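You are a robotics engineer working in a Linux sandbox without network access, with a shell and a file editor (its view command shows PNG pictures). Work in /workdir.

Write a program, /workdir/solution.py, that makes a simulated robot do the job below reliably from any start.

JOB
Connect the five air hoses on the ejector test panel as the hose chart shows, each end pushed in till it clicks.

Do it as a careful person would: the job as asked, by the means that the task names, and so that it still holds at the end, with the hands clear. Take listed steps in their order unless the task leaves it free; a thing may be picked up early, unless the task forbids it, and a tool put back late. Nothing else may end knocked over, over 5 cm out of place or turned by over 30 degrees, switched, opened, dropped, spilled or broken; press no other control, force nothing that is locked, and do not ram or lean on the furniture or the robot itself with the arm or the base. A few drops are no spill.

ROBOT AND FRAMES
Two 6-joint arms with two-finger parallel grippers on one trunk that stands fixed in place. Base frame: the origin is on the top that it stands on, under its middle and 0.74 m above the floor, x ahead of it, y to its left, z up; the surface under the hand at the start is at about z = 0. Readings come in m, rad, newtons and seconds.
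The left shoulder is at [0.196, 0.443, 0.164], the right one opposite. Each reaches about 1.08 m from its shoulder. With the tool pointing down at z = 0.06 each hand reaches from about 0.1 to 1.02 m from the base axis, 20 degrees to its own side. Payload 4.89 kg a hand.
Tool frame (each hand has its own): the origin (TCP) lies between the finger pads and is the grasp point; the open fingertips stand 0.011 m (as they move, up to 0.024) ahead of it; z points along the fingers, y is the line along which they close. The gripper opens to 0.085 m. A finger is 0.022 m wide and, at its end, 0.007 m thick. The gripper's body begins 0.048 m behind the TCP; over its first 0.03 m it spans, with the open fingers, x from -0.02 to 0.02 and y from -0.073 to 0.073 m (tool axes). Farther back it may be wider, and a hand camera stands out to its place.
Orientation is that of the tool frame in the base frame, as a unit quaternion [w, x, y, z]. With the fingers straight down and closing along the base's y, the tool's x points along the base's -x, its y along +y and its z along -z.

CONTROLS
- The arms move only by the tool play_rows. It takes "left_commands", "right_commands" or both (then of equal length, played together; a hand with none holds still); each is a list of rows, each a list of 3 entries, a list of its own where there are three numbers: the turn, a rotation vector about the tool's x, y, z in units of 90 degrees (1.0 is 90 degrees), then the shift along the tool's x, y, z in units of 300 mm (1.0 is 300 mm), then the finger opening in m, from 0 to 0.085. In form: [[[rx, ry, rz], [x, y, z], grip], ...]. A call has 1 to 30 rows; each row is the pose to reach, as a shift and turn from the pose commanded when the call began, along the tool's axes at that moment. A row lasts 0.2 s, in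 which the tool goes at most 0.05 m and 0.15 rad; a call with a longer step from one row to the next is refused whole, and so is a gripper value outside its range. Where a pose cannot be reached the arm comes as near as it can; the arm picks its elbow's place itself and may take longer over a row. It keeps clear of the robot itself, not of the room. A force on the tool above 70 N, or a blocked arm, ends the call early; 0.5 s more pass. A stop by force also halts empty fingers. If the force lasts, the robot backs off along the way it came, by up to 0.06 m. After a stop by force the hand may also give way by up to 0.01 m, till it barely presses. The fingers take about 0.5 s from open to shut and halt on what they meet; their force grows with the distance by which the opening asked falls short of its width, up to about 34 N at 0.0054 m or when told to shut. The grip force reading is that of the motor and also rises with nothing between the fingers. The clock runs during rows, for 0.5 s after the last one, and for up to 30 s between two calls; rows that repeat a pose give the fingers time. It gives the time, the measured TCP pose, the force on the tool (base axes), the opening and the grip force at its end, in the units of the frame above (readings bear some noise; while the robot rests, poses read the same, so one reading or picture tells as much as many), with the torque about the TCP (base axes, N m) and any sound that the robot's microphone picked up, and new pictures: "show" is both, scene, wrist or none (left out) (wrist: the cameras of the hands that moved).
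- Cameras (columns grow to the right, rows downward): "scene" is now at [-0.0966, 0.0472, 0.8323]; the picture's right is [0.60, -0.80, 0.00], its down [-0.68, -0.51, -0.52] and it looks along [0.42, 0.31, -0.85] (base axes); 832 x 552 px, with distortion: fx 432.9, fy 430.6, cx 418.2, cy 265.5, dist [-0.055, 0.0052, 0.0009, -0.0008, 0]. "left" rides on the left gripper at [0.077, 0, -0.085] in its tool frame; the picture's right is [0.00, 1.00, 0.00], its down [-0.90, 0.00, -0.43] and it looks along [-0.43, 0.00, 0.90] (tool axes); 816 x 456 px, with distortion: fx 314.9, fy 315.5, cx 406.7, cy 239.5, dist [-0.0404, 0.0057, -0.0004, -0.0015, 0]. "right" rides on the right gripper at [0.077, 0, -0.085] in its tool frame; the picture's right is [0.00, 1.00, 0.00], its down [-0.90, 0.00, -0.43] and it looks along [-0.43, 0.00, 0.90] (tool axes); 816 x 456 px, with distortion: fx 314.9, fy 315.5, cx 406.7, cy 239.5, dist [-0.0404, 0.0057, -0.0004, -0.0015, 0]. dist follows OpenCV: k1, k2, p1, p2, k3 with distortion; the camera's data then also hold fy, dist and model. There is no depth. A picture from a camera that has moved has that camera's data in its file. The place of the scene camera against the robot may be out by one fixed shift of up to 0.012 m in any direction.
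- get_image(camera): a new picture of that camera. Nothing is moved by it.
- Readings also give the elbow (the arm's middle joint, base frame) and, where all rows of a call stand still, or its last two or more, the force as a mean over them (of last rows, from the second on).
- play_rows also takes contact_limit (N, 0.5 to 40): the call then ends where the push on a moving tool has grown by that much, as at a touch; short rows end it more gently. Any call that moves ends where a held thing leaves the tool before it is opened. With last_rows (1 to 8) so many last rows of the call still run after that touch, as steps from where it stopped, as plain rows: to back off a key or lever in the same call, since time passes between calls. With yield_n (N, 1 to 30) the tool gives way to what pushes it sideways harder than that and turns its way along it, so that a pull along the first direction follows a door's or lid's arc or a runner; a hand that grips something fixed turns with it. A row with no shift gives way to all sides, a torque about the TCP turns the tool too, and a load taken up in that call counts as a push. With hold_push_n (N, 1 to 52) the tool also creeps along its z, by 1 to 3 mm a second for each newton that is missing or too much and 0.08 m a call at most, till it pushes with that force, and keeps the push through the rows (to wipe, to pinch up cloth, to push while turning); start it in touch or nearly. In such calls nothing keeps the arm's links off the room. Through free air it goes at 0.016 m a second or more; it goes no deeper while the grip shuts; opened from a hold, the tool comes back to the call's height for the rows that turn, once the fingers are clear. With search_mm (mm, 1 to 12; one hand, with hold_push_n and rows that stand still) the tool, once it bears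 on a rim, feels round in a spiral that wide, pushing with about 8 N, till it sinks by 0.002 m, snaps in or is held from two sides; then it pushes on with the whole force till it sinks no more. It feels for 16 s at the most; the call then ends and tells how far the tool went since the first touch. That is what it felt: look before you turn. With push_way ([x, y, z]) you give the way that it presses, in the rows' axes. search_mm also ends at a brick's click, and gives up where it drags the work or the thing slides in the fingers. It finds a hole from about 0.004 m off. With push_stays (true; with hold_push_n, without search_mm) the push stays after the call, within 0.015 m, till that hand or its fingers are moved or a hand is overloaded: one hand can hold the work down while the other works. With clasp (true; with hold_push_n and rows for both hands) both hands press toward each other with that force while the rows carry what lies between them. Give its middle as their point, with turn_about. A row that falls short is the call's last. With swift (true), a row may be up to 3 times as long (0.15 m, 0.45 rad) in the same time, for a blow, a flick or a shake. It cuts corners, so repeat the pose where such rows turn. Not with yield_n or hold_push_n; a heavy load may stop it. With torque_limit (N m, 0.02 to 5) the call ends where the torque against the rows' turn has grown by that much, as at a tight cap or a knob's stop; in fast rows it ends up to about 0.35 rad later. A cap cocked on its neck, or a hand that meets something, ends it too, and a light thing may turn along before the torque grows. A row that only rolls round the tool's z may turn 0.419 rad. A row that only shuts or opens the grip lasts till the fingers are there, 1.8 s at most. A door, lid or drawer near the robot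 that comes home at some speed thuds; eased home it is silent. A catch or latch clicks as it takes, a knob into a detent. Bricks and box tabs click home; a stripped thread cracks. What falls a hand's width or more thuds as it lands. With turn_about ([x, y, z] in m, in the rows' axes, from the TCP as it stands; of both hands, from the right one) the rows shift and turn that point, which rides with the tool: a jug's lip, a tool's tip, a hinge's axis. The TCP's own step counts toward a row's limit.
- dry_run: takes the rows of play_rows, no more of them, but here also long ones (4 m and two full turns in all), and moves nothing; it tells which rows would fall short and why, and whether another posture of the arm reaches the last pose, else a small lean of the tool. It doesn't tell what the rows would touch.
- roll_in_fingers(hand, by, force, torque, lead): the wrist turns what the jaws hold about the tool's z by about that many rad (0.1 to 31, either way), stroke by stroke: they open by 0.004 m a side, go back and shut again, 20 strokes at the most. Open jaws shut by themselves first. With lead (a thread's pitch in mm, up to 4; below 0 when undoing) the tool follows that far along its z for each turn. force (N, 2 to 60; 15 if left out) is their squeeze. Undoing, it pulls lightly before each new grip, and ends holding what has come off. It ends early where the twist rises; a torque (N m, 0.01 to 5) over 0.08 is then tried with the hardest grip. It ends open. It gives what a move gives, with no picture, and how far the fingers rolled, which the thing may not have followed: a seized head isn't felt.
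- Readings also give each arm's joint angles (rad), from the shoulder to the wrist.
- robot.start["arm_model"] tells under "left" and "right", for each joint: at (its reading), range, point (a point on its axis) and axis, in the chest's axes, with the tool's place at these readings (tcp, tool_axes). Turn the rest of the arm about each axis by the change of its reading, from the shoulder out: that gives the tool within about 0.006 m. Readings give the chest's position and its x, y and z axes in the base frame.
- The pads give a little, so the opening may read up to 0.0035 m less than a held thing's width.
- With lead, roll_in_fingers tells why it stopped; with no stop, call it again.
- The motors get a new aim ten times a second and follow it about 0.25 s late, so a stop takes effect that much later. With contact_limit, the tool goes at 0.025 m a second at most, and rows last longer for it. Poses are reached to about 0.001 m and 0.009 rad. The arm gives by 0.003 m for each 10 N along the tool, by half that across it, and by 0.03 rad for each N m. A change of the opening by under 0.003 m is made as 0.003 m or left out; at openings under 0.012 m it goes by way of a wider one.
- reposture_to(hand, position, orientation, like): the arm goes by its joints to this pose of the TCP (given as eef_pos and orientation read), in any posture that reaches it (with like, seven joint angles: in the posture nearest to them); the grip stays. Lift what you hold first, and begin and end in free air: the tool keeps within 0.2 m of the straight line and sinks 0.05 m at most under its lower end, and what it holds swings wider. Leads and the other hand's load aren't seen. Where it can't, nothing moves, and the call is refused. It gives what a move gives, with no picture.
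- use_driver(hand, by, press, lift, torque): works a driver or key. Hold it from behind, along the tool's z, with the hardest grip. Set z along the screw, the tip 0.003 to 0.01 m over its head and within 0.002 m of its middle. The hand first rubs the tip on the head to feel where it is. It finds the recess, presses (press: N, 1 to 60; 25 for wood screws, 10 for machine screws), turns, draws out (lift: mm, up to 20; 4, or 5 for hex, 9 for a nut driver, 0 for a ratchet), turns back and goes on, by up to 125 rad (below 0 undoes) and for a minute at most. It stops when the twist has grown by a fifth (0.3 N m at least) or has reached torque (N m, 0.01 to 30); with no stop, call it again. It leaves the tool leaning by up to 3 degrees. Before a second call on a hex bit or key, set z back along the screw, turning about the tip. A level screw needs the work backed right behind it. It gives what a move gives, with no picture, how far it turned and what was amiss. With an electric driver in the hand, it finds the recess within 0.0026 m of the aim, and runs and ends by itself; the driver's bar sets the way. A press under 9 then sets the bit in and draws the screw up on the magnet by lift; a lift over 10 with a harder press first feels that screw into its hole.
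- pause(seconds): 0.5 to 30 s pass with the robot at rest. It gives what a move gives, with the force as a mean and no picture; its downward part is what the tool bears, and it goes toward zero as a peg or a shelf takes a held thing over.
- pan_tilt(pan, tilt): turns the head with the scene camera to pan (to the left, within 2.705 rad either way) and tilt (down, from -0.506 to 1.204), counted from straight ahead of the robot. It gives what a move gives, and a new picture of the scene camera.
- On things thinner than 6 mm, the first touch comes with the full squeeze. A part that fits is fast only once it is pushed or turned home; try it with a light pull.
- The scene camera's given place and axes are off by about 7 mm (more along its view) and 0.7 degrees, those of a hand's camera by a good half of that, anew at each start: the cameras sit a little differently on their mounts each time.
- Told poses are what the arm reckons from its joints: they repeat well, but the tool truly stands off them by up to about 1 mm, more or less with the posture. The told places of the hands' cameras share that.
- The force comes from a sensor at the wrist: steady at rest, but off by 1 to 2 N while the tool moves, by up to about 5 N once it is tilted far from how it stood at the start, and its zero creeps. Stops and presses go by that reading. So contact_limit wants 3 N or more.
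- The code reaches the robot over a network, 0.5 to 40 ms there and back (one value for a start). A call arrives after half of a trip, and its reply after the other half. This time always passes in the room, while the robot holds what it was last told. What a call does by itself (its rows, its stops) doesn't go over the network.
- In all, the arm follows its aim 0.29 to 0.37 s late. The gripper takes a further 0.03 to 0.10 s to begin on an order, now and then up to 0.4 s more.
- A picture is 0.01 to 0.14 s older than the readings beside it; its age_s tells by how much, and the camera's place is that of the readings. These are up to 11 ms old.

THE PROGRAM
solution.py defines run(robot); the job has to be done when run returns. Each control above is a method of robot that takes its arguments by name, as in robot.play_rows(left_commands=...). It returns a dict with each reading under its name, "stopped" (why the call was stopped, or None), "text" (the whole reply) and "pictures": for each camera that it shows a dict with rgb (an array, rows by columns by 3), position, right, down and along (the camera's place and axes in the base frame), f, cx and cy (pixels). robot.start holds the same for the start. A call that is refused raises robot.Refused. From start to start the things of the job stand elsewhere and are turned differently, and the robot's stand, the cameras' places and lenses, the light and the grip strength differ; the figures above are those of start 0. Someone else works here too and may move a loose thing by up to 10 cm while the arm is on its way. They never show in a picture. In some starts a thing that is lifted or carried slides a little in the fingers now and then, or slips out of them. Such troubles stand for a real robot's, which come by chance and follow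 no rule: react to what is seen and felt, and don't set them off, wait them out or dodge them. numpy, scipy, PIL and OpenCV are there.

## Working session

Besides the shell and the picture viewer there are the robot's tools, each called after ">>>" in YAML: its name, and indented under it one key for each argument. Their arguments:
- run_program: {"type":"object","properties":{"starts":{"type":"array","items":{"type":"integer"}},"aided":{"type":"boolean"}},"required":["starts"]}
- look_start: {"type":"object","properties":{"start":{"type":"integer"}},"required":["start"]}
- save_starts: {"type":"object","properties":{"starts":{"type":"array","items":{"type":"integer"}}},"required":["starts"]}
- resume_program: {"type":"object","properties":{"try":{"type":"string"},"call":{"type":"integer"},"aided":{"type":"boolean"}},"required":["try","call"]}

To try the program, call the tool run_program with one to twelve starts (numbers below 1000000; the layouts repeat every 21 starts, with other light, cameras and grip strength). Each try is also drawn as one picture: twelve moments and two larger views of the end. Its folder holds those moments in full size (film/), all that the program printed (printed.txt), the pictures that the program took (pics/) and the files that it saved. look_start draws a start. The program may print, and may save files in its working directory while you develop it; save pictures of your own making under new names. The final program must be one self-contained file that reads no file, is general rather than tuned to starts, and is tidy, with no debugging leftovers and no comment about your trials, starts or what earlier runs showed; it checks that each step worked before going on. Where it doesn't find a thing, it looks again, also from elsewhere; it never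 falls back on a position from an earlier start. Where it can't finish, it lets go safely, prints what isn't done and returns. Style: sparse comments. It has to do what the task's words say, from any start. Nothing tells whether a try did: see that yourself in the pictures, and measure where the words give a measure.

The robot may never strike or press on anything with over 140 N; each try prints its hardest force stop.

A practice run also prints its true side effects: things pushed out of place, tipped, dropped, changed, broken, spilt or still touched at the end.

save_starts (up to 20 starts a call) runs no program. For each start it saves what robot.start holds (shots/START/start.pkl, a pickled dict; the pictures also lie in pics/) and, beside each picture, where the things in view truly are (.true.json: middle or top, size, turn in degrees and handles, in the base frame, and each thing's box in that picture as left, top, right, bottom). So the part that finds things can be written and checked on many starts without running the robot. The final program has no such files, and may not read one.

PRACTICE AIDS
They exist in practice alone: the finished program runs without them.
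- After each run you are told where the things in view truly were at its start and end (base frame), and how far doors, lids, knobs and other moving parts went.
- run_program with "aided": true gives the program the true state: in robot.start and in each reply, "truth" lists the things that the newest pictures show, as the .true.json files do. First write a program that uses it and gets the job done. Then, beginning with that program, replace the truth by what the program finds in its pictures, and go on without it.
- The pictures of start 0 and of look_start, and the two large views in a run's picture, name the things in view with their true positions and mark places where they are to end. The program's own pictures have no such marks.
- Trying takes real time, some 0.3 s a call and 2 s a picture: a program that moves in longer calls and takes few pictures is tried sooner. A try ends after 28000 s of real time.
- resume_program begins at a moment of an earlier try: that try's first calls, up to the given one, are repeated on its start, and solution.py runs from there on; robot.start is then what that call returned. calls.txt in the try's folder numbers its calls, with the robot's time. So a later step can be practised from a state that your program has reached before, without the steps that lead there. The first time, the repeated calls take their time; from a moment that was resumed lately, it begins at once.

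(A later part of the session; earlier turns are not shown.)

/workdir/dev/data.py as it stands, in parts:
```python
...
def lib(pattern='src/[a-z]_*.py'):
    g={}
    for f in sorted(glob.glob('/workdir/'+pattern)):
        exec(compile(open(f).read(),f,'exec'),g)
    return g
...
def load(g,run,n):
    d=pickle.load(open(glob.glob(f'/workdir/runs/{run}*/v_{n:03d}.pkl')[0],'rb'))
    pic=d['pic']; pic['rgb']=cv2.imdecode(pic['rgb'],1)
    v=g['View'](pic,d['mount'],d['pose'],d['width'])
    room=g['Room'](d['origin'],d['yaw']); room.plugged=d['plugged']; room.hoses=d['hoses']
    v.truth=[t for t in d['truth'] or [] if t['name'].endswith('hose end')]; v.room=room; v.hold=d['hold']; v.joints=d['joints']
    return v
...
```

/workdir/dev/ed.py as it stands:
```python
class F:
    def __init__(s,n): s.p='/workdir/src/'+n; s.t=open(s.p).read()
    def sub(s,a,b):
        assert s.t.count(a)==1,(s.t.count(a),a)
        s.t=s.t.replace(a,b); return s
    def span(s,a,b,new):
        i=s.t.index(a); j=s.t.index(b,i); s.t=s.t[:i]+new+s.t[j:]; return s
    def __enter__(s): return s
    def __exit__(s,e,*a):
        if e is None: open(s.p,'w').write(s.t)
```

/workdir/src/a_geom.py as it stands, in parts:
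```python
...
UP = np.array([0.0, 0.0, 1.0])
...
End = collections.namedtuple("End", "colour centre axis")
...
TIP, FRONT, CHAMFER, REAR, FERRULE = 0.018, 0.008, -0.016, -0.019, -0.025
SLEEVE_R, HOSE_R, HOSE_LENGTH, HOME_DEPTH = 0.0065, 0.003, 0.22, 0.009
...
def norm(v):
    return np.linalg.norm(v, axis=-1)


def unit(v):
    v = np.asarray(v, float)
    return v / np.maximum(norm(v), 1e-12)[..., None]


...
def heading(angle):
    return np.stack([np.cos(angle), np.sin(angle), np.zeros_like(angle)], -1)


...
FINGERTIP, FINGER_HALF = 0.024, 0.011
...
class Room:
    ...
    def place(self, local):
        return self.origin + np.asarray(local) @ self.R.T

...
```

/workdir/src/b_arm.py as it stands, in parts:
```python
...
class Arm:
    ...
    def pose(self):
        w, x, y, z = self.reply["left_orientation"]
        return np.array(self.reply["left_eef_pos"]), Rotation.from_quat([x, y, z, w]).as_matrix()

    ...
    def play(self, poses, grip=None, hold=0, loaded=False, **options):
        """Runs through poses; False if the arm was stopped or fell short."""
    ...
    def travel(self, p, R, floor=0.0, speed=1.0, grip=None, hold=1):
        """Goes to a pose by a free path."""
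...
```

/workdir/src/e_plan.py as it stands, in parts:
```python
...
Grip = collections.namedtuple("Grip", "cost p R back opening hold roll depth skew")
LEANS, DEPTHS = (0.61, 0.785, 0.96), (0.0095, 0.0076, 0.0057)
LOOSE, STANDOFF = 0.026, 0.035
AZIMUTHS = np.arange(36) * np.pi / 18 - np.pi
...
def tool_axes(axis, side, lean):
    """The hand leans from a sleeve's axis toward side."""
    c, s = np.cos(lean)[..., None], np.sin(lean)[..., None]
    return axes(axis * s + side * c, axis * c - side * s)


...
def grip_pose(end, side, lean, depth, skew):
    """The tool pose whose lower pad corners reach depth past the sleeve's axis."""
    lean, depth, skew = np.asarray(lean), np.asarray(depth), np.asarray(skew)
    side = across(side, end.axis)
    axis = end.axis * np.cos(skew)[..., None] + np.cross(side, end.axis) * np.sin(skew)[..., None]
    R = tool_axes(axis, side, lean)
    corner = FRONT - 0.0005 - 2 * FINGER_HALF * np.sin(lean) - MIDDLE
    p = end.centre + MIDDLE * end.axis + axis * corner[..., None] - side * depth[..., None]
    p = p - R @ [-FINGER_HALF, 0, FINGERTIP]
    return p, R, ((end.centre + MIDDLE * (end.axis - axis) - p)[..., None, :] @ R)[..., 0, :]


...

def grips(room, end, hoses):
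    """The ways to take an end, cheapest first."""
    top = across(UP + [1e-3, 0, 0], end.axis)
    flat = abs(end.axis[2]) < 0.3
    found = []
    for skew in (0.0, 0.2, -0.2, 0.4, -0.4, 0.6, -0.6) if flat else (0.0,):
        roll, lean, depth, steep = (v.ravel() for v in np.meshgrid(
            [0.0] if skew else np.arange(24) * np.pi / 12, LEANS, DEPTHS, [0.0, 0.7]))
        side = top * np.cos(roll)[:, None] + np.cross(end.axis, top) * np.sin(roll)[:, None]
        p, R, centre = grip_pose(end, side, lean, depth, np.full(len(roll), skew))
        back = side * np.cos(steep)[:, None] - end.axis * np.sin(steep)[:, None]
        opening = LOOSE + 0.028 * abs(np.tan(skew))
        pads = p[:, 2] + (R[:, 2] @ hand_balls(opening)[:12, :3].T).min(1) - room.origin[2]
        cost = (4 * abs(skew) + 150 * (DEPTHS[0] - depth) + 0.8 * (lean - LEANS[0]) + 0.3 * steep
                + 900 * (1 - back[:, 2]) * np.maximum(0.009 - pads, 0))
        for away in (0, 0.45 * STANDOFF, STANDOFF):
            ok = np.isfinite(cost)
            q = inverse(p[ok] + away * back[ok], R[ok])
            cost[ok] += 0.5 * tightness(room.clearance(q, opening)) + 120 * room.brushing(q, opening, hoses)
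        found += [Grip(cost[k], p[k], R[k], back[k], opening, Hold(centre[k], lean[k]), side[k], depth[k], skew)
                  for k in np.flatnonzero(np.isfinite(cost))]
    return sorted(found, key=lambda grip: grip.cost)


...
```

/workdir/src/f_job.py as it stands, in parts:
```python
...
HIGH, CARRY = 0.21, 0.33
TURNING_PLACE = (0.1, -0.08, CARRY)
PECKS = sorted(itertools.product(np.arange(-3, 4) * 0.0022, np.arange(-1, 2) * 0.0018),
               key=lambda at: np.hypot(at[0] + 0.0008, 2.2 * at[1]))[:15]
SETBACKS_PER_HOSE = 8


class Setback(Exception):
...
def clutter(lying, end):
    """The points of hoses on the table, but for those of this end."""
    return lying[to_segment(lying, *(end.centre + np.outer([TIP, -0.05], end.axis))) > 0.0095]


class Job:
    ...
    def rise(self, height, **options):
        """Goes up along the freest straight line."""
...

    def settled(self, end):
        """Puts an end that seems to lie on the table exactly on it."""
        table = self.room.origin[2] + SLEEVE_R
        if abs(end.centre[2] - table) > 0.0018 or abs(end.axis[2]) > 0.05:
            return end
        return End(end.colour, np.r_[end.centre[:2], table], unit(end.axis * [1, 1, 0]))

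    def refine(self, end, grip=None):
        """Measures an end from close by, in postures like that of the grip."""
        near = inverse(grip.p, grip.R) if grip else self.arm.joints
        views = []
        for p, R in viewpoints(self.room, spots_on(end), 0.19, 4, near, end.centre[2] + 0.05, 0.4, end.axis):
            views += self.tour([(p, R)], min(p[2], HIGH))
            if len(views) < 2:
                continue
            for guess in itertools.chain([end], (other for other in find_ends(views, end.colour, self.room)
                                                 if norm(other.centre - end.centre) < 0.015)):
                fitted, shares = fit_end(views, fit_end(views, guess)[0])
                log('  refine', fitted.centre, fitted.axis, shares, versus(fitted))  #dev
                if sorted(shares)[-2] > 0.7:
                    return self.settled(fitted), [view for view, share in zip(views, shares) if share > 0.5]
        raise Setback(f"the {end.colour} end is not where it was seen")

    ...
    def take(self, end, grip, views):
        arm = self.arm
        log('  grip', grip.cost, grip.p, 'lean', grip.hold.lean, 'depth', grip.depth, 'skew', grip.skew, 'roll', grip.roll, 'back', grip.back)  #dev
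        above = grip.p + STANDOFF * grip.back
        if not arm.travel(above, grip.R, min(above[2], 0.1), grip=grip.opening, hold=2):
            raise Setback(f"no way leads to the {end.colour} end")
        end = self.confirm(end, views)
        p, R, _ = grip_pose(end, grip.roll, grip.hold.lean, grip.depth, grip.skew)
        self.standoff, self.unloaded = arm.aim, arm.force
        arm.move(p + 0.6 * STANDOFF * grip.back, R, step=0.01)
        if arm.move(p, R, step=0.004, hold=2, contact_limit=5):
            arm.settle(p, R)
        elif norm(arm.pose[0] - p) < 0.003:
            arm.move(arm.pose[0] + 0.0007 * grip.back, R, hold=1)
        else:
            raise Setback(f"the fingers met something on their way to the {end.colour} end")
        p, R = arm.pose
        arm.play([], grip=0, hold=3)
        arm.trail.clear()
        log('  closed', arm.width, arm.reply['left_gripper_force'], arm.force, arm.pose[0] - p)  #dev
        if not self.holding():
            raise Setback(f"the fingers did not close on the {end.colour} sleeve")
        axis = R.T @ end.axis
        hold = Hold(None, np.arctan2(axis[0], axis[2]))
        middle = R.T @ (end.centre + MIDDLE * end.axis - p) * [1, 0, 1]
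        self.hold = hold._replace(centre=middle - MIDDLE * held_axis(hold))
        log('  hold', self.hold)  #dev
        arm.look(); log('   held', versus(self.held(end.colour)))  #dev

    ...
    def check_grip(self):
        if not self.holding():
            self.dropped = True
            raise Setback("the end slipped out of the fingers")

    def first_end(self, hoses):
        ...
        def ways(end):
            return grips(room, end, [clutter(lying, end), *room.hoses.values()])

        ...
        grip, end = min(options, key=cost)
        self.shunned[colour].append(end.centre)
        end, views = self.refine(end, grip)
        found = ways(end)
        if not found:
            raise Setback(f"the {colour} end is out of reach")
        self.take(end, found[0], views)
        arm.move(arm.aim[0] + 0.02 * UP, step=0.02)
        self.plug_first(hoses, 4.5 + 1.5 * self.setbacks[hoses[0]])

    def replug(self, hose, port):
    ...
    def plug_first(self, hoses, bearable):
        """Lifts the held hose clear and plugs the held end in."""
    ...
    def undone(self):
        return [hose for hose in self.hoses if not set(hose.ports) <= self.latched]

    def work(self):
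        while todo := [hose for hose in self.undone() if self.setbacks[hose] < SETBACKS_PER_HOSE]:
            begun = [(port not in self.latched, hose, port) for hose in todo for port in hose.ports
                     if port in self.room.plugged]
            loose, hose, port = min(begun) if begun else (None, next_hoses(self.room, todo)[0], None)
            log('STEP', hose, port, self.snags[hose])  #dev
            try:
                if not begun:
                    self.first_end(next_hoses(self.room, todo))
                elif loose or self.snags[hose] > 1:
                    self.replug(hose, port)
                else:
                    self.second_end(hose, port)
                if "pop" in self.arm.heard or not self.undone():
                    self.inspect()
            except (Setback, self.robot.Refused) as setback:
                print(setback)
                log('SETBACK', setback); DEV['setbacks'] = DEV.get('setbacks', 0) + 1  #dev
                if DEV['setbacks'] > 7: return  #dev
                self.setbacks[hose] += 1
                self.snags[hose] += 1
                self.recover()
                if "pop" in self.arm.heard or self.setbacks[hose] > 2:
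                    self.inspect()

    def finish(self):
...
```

View /workdir/dev/m1.png

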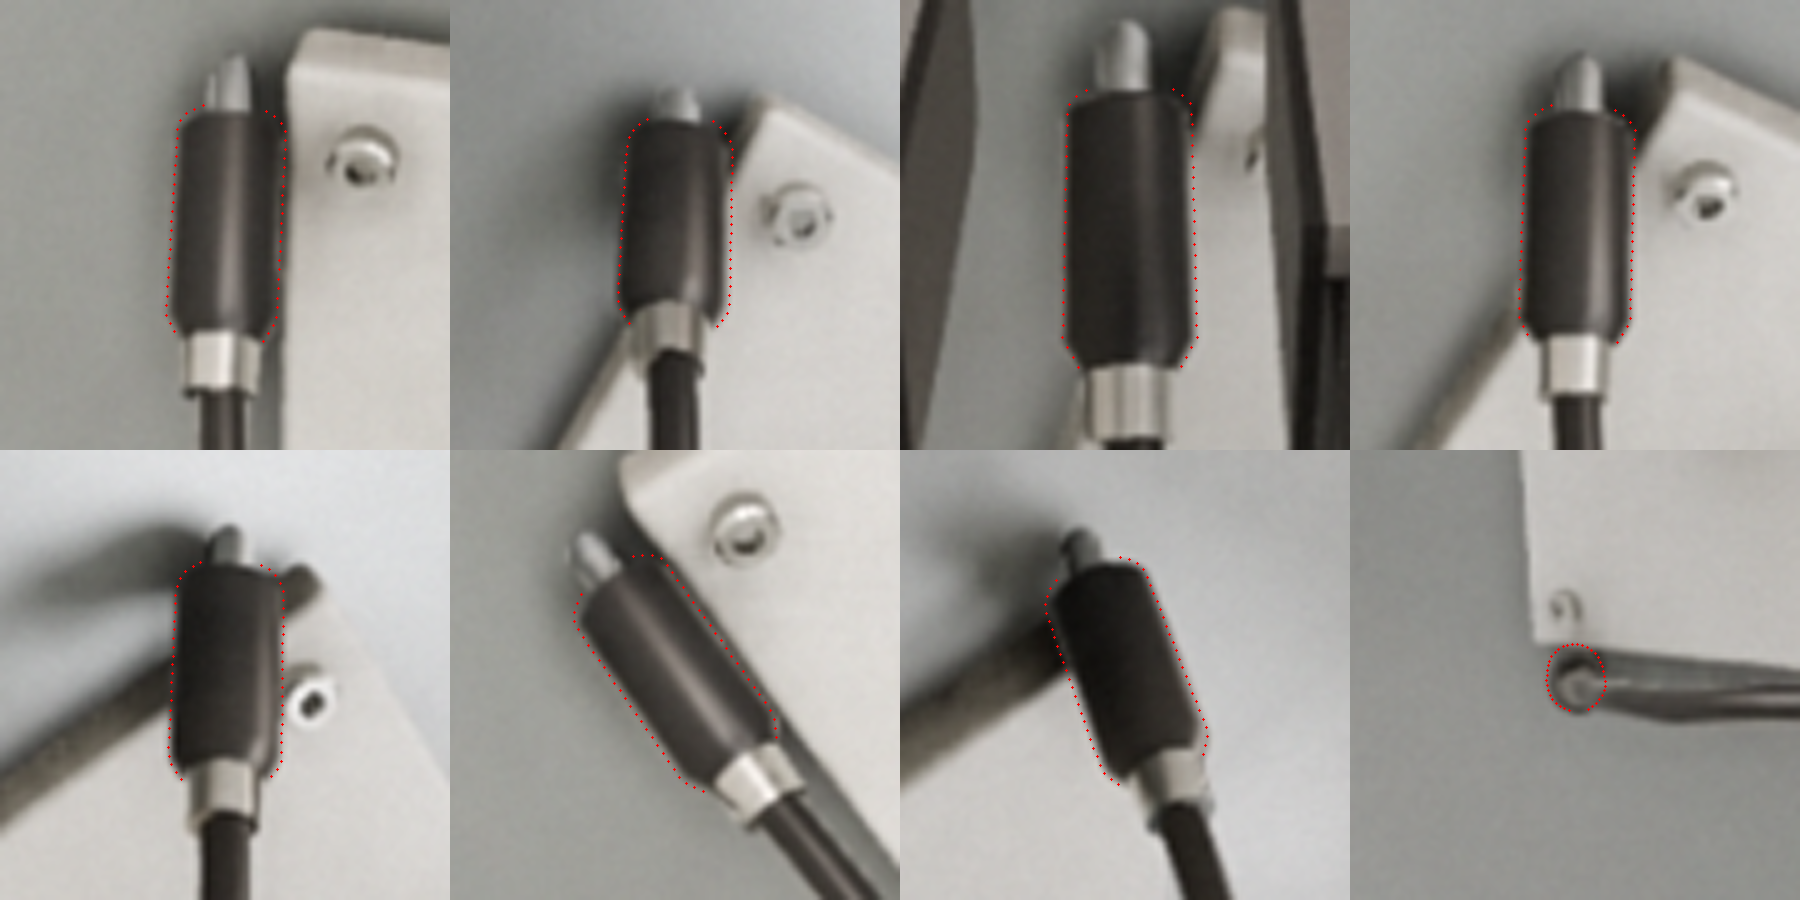

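```bash
cd /workdir/dev; export OMP_NUM_THREADS=1; cat > t31.py <<'E'
from data import *
g=lib('src/[a-f]_*.py'); globals().update({k:v for k,v in g.items() if not k.startswith('__')})
for P in ((0.37,0.403),(0.32,0.453),(0.37,0.353)):
    room=Room([*P,0]); print(P, 'dirs', list(range(-180,180,30)))
    for x,y in ((-0.15,-0.33),(-0.05,-0.33),(0.05,-0.33),(0.15,-0.33),(0.05,-0.25),(0.05,-0.42),(-0.1,0.28),(0.1,0.28)):
        row=[]
        for a in np.radians(np.arange(-180,180,30)):
            gs=grips(room,End('b',room.place([x,y,0.0065]),heading(a)),[])
            row.append('%4.1f'%gs[0].cost if gs else '   -')
        print('  ',x,y,' '.join(row))
E
python t31.py
```

```text
(0.37, 0.403) dirs [-180, -150, -120, -90, -60, -30, 0, 30, 60, 90, 120, 150]
   -0.15 -0.33  0.6  0.6  0.6  2.2  3.5    -    -    -  3.0  0.9  0.9  0.6
   -0.05 -0.33  0.6  0.6  0.6  0.7  1.2  1.6  0.8  2.4  0.9  0.9  0.6  0.6
   0.05 -0.33  0.7  0.7  0.6  0.6  0.7  1.5  0.7  0.9  0.9  0.8  0.6  0.6
   0.15 -0.33  1.3  2.7  1.8  0.7  0.7  1.5  0.7  0.6  0.7  0.6  0.6  0.9
   0.05 -0.25  0.8  0.7  0.6  0.7  1.0  0.9  0.7  0.6  0.7  0.6  0.6  0.6
   0.05 -0.42  0.7  0.6  0.6  0.6  0.7  1.5  1.1  3.2    -    -    -  2.2
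   -0.1 0.28  0.7  2.5    -    -    -  2.2  0.7  2.8    -  2.5  0.9  0.7
   0.1 0.28  2.0    -    -    -    -  2.2  0.6  0.7  0.9  0.7  0.7  1.7
(0.32, 0.453) dirs [-180, -150, -120, -90, -60, -30, 0, 30, 60, 90, 120, 150]
   -0.15 -0.33  0.6  0.6  1.4  3.0    -    -    -    -    -  1.6  0.7  0.6
   -0.05 -0.33  0.6  0.6  0.6  1.8    -  2.9  1.2  3.0  1.7  0.8  0.6  0.6
   0.05 -0.33  0.6  0.7  0.6  0.6  1.2  1.5  0.7  0.7  0.7  0.8  0.6  0.6
   0.15 -0.33  1.3  2.7  1.8  0.7  0.7  0.7  0.7  0.6  0.7  0.6  0.6  0.9
   0.05 -0.25  0.8  0.7  0.6  0.7  2.3  4.2  1.5  0.6  0.7  0.6  0.6  0.6
   0.05 -0.42  0.7  0.6  0.6  0.6  0.7  1.5  1.1  3.2    -    -    -  2.2
   -0.1 0.28  0.7  2.3    -    -    -  2.2  0.6  2.3    -  3.0  0.9  0.7
   0.1 0.28  1.0  3.0    -    -    -  2.2  0.6  0.7  1.7  0.7  0.7  1.7
(0.37, 0.353) dirs [-180, -150, -120, -90, -60, -30, 0, 30, 60, 90, 120, 150]
   -0.15 -0.33  0.6  0.6  0.6  0.9  1.3  2.0    -    -  3.4  3.0  1.1  0.6
   -0.05 -0.33  0.6  0.6  0.6  0.6  0.7  0.9  1.7  2.6  1.3  2.5  0.6  0.6
   0.05 -0.33  0.7  0.7  0.6  0.6  0.7  1.5  0.8  0.9  1.3  0.9  0.6  0.6
   0.15 -0.33  1.3  2.7  1.8  0.7  0.7  1.5  0.7  0.7  0.7  0.6  0.6  0.9
   0.05 -0.25  0.8  0.7  0.6  0.7  1.0  1.7  0.7  0.7  0.7  0.6  0.6  0.6
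   0.05 -0.42  0.7  0.6  0.6  0.6  0.7  0.7  2.5    -    -    -    -  2.3
   -0.1 0.28  0.8  2.6    -    -    -  2.4  1.4    -    -  3.0  0.9  0.8
   0.1 0.28  2.9    -    -    -    -  2.2  0.7  0.8  0.7  0.7  0.7  1.7
```

```bash
cd /workdir/dev; export OMP_NUM_THREADS=1; python - <<'E'
from ed import F
with F('e_plan.py') as f:
    f.sub("LEANS, DEPTHS = (0.61, 0.785, 0.96), (0.0095, 0.0076, 0.0057)\n", "LEANS, CROSS_LEANS, DEPTHS = (0.61, 0.785, 0.96), (1.27, 1.57, 1.85), (0.0095, 0.0076, 0.0057)\n")
    f.sub("""    lean, depth, skew = np.asarray(lean), np.asarray(depth), np.asarray(skew)
""","""    lean, skew = np.asarray(lean), np.asarray(skew)
    depth = depth + 2 * FINGER_HALF * np.minimum(np.cos(lean), 0)
""")
    f.sub('''def grips(room, end, hoses):
    """The ways to take an end, cheapest first."""''','''def grips(room, end, hoses, leans=LEANS):
    """The ways to take an end, cheapest first. Those with CROSS_LEANS can carry it but not plug it in."""''')
    f.sub("np.arange(24) * np.pi / 12, LEANS, DEPTHS", "np.arange(24) * np.pi / 12, leans, DEPTHS")
    f.sub("+ 0.8 * (lean - LEANS[0]) + 0.3 * steep\n", "+ 0.3 * steep\n                + np.where(lean > LEANS[-1], 2.8 + np.abs(np.cos(lean)), 0.8 * (lean - LEANS[0]))\n")
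with F('f_job.py') as f:
    f.span('    def settled(self, end):', '    def refine(', '''    def settled(self, end):
        """Puts an end that seems to lie on the table exactly on it, and none below it."""
        table, slope = self.room.origin[2], end.axis[2]
        if abs(end.centre[2] - table - SLEEVE_R) < 0.0018 and abs(slope) < 0.05:
            return End(end.colour, np.r_[end.centre[:2], table + SLEEVE_R], unit(end.axis * [1, 1, 0]))
        lowest = min(along * slope - radius * norm(end.axis[:2])
                     for along, radius in ((TIP - 0.0008, 0.002), (FRONT, SLEEVE_R), (CHAMFER, SLEEVE_R)))
        return end._replace(centre=np.r_[end.centre[:2], max(end.centre[2], table - lowest)])

''')
    f.sub("if sorted(shares)[-2] > 0.7:\n                    return self.settled(fitted), [view for view, share in zip(views, shares) if share > 0.5]",
          "if sorted(shares)[-2] > 0.9 - 0.1 * len(views):\n                    return self.settled(fitted), [view for view, share in zip(views, shares) if share > 0.5]")
    f.sub("elif norm(arm.pose[0] - p) < 0.003:", "elif norm(arm.pose[0] - p) < max(0.003, grip.depth - 0.0045):")
    f.sub("return grips(room, end, [clutter(lying, end), *room.hoses.values()])", "return grips(room, end, [clutter(lying, end), *room.hoses.values()], LEANS + CROSS_LEANS)")
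    f.sub("""        self.plug_first(hoses, 4.5 + 1.5 * self.setbacks[hoses[0]])
""",'''        if found[0].hold.lean in LEANS:
            self.plug_first(hoses, 7 + 1.5 * self.setbacks[hoses[0]])
        else:
            self.lay_out(colour)

    def lay_out(self, colour):
        """Lays the held hose down in the open, where its ends are easy to take."""
        arm, room = self.arm, self.room
        R = tool_axes(-room.R[:, 0], UP, self.hold.lean)
        p = room.place(LAYING_PLACE) - R @ self.hold.centre
        if not (self.rise(CARRY + 0.05, contact_limit=6) and arm.travel(p + room.R @ [0.13, 0, 0.35], R, CARRY, 0.7)
                and arm.travel(p, R, speed=0.4, hold=3)):
            raise Setback(f"the {colour} hose could not be laid out")
        self.check_grip()
        arm.play([], grip=LOOSE + 0.006, hold=3)
        self.standoff, self.dropped = None, False
        self.rise(HIGH)
        arm.play([], grip=LOOSE)
''')
    f.sub("TURNING_PLACE = (0.1, -0.08, CARRY)\n", "TURNING_PLACE, LAYING_PLACE = (0.1, -0.08, CARRY), (-0.13, -0.31, 0.014)\n")
    f.sub("SETBACKS_PER_HOSE = 8\n", "SETBACKS_PER_HOSE, MOST_STEPS = 8, 70\n")
    f.sub("""        while todo := [hose for hose in self.undone() if self.setbacks[hose] < SETBACKS_PER_HOSE]:
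""","""        for _ in range(MOST_STEPS):
            todo = [hose for hose in self.undone() if self.setbacks[hose] < SETBACKS_PER_HOSE]
            if not todo:
                break
""")
E
cd ..; grep -n "STEP (black" runs/029_start19/log.txt | head -2; sed -n 452,456p runs/029_start19/calls.txt; cat > /tmp/snip.py <<'E'
job.work()
job.finish()
E
python dev/resume.py 029_start19 112 /tmp/snip.py;  python - <<'E'
import pickle
d=pickle.load(open('/workdir/runs/029_start19/v_112.pkl','rb')); print(d['plugged'],d['latched'],list(d['hoses']))
E
```

```text
299:[453 795s p112] STEP (black, (P, AIR)) None 0
302:[473 842s p121] STEP (black, (P, AIR)) None 1
452 790.1 s get_image
453 795.4 s play_rows
454 795.4 s get_image
455 799.8 s play_rows
456 799.8 s get_image
1847 solution.py
{'2B': 'yellow', 'RIGHT BACK': 'yellow', 'LEFT BACK': 'yellow', '1B': 'yellow', 'RIGHT OUT': 'blue', '2A': 'blue', '1A': 'blue', 'LEFT OUT': 'blue'} {'LEFT OUT', 'RIGHT OUT', 'LEFT BACK', '1A', '2B', 'RIGHT BACK', '1B', '2A'} [('yellow', ('2B', 'RIGHT BACK')), ('yellow', ('1B', 'LEFT BACK')), ('blue', ('2A', 'RIGHT OUT')), ('blue', ('1A', 'LEFT OUT'))]
```

>>> resume_program:
  try: "029_start19"
  call: 454
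  aided: true

```text
start 19: the program ran to its end; ended at 1053 s after 135 calls; force stops 0; side effects: none; picture: runs/030_start19/film.png
truly, at the start (base frame, m): black hose middle [0.312, 0.604, 0.007]; black hose end middle [0.188, 0.553, 0.007], turned 109.0 degrees; black hose end middle [0.438, 0.65, 0.006], turned 112.0 degrees; blue hose middle [0.301, 0.569, 0.004]; blue hose end middle [0.174, 0.612, 0.006], turned -107.0 degrees; blue hose end middle [0.431, 0.534, 0.006], turned -106.0 degrees; yellow hose middle [0.355, 0.66, 0.004]; yellow hose end middle [0.22, 0.663, 0.006], turned -90.0 degrees; yellow hose end middle [0.489, 0.661, 0.006], turned -92.0 degrees; blue hose middle [0.303, 0.103, 0.007]; blue hose end middle [0.197, 0.184, 0.006], turned -128.0 degrees; blue hose end middle [0.421, 0.039, 0.006], turned -118.0 degrees; yellow hose middle [0.281, 0.1, 0.004]; yellow hose end middle [0.152, 0.062, 0.007], turned -73.0 degrees; yellow hose end middle [0.407, 0.145, 0.007], turned -71.0 degrees; yellow cloth middle [0.344, -0.237, 0.021], its own corners [[0.382, -0.196, 0.055], [0.292, -0.162, 0.03], [0.294, -0.296, 0.005], [0.382, -0.33, 0.014]], 29% lying open
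truly, at the end (base frame, m): black hose middle [0.386, 0.394, 0.144]; black hose end middle [0.394, 0.437, 0.074], turned -136.0 degrees; black hose end middle [0.369, 0.353, 0.07], turned -41.0 degrees; blue hose middle [0.339, 0.273, 0.136]; blue hose end middle [0.345, 0.217, 0.063], turned -48.0 degrees; blue hose end middle [0.32, 0.329, 0.069], turned -5.0 degrees; yellow hose middle [0.267, 0.274, 0.137]; yellow hose end middle [0.274, 0.218, 0.064], turned 49.0 degrees; yellow hose end middle [0.27, 0.329, 0.069], turned -88.0 degrees; blue hose middle [0.329, 0.434, 0.137]; blue hose end middle [0.345, 0.488, 0.064], turned -163.0 degrees; blue hose end middle [0.32, 0.376, 0.07], turned 170.0 degrees; yellow hose middle [0.267, 0.425, 0.133]; yellow hose end middle [0.274, 0.487, 0.063], turned 4.0 degrees; yellow hose end middle [0.271, 0.377, 0.07], turned -92.0 degrees; yellow cloth middle [0.344, -0.237, 0.021], its own corners [[0.382, -0.196, 0.055], [0.292, -0.162, 0.03], [0.294, -0.296, 0.005], [0.382, -0.33, 0.014]], 29% lying open
the black end clicked in P
the black end clicked in AIR
all five hoses are connected
```

```bash
cd /workdir; ls; ls runs | tail -20; cat dev/build.sh; cat dev/lg.sh; cat dev/sum.sh; wc -l src/*
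```

```text
__pycache__
dev
pics
runs
shots
solution.py
src
start0
023_start12
023_start15
023_start20
023_start5
023_start7
024_start10
025_start10
026_start10
026_start11
026_start15
026_start20
027_start15
028_start15
029_start13
029_start14
029_start16
029_start17
029_start18
029_start19
030_start19
#!/bin/bash
cd /workdir
if [ "$1" = final ]; then cat src/[a-z]_*.py | grep -v '#dev$' > solution.py
else cat src/[a-z]_*.py dev/hooks.py > solution.py; fi
python -m pyflakes solution.py 2>/dev/null || python -m py_compile solution.py
wc -l solution.py
#!/bin/bash
# lg.sh RUN from to  (call numbers)
awk -v a=${2:-0} -v b=${3:-99999} '{n=substr($1,2)+0; if(n>=a&&n<=b) print}' /workdir/runs/$1/log.txt | grep -vE "${4:-push|   held|sight|found|rise|peck 0.0000 0.0000|refine|fitted}" | sed -e 's/(stopped in row.*)//' -e 's/the force on the tool changed by as much as was asked; the commanded pose now lies on the row.s line, as far along as the tool got/FORCE/' | cut -c1-${5:-210}
#!/bin/bash
# summary of runs
for d in /workdir/runs/$1*; do echo "== $d"; grep -E "SETBACK|DONE|Error|!!|shoulder|wiggle|peck" $d/log.txt | grep -v "None (heard: snap)" | grep -v "peck 0.0000 0.0000" | cut -c1-${2:-200} | head -${3:-30}; done
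  325 src/a_geom.py
   95 src/b_arm.py
  192 src/c_view.py
  243 src/d_find.py
  282 src/e_plan.py
  654 src/f_job.py
 1791 total
```

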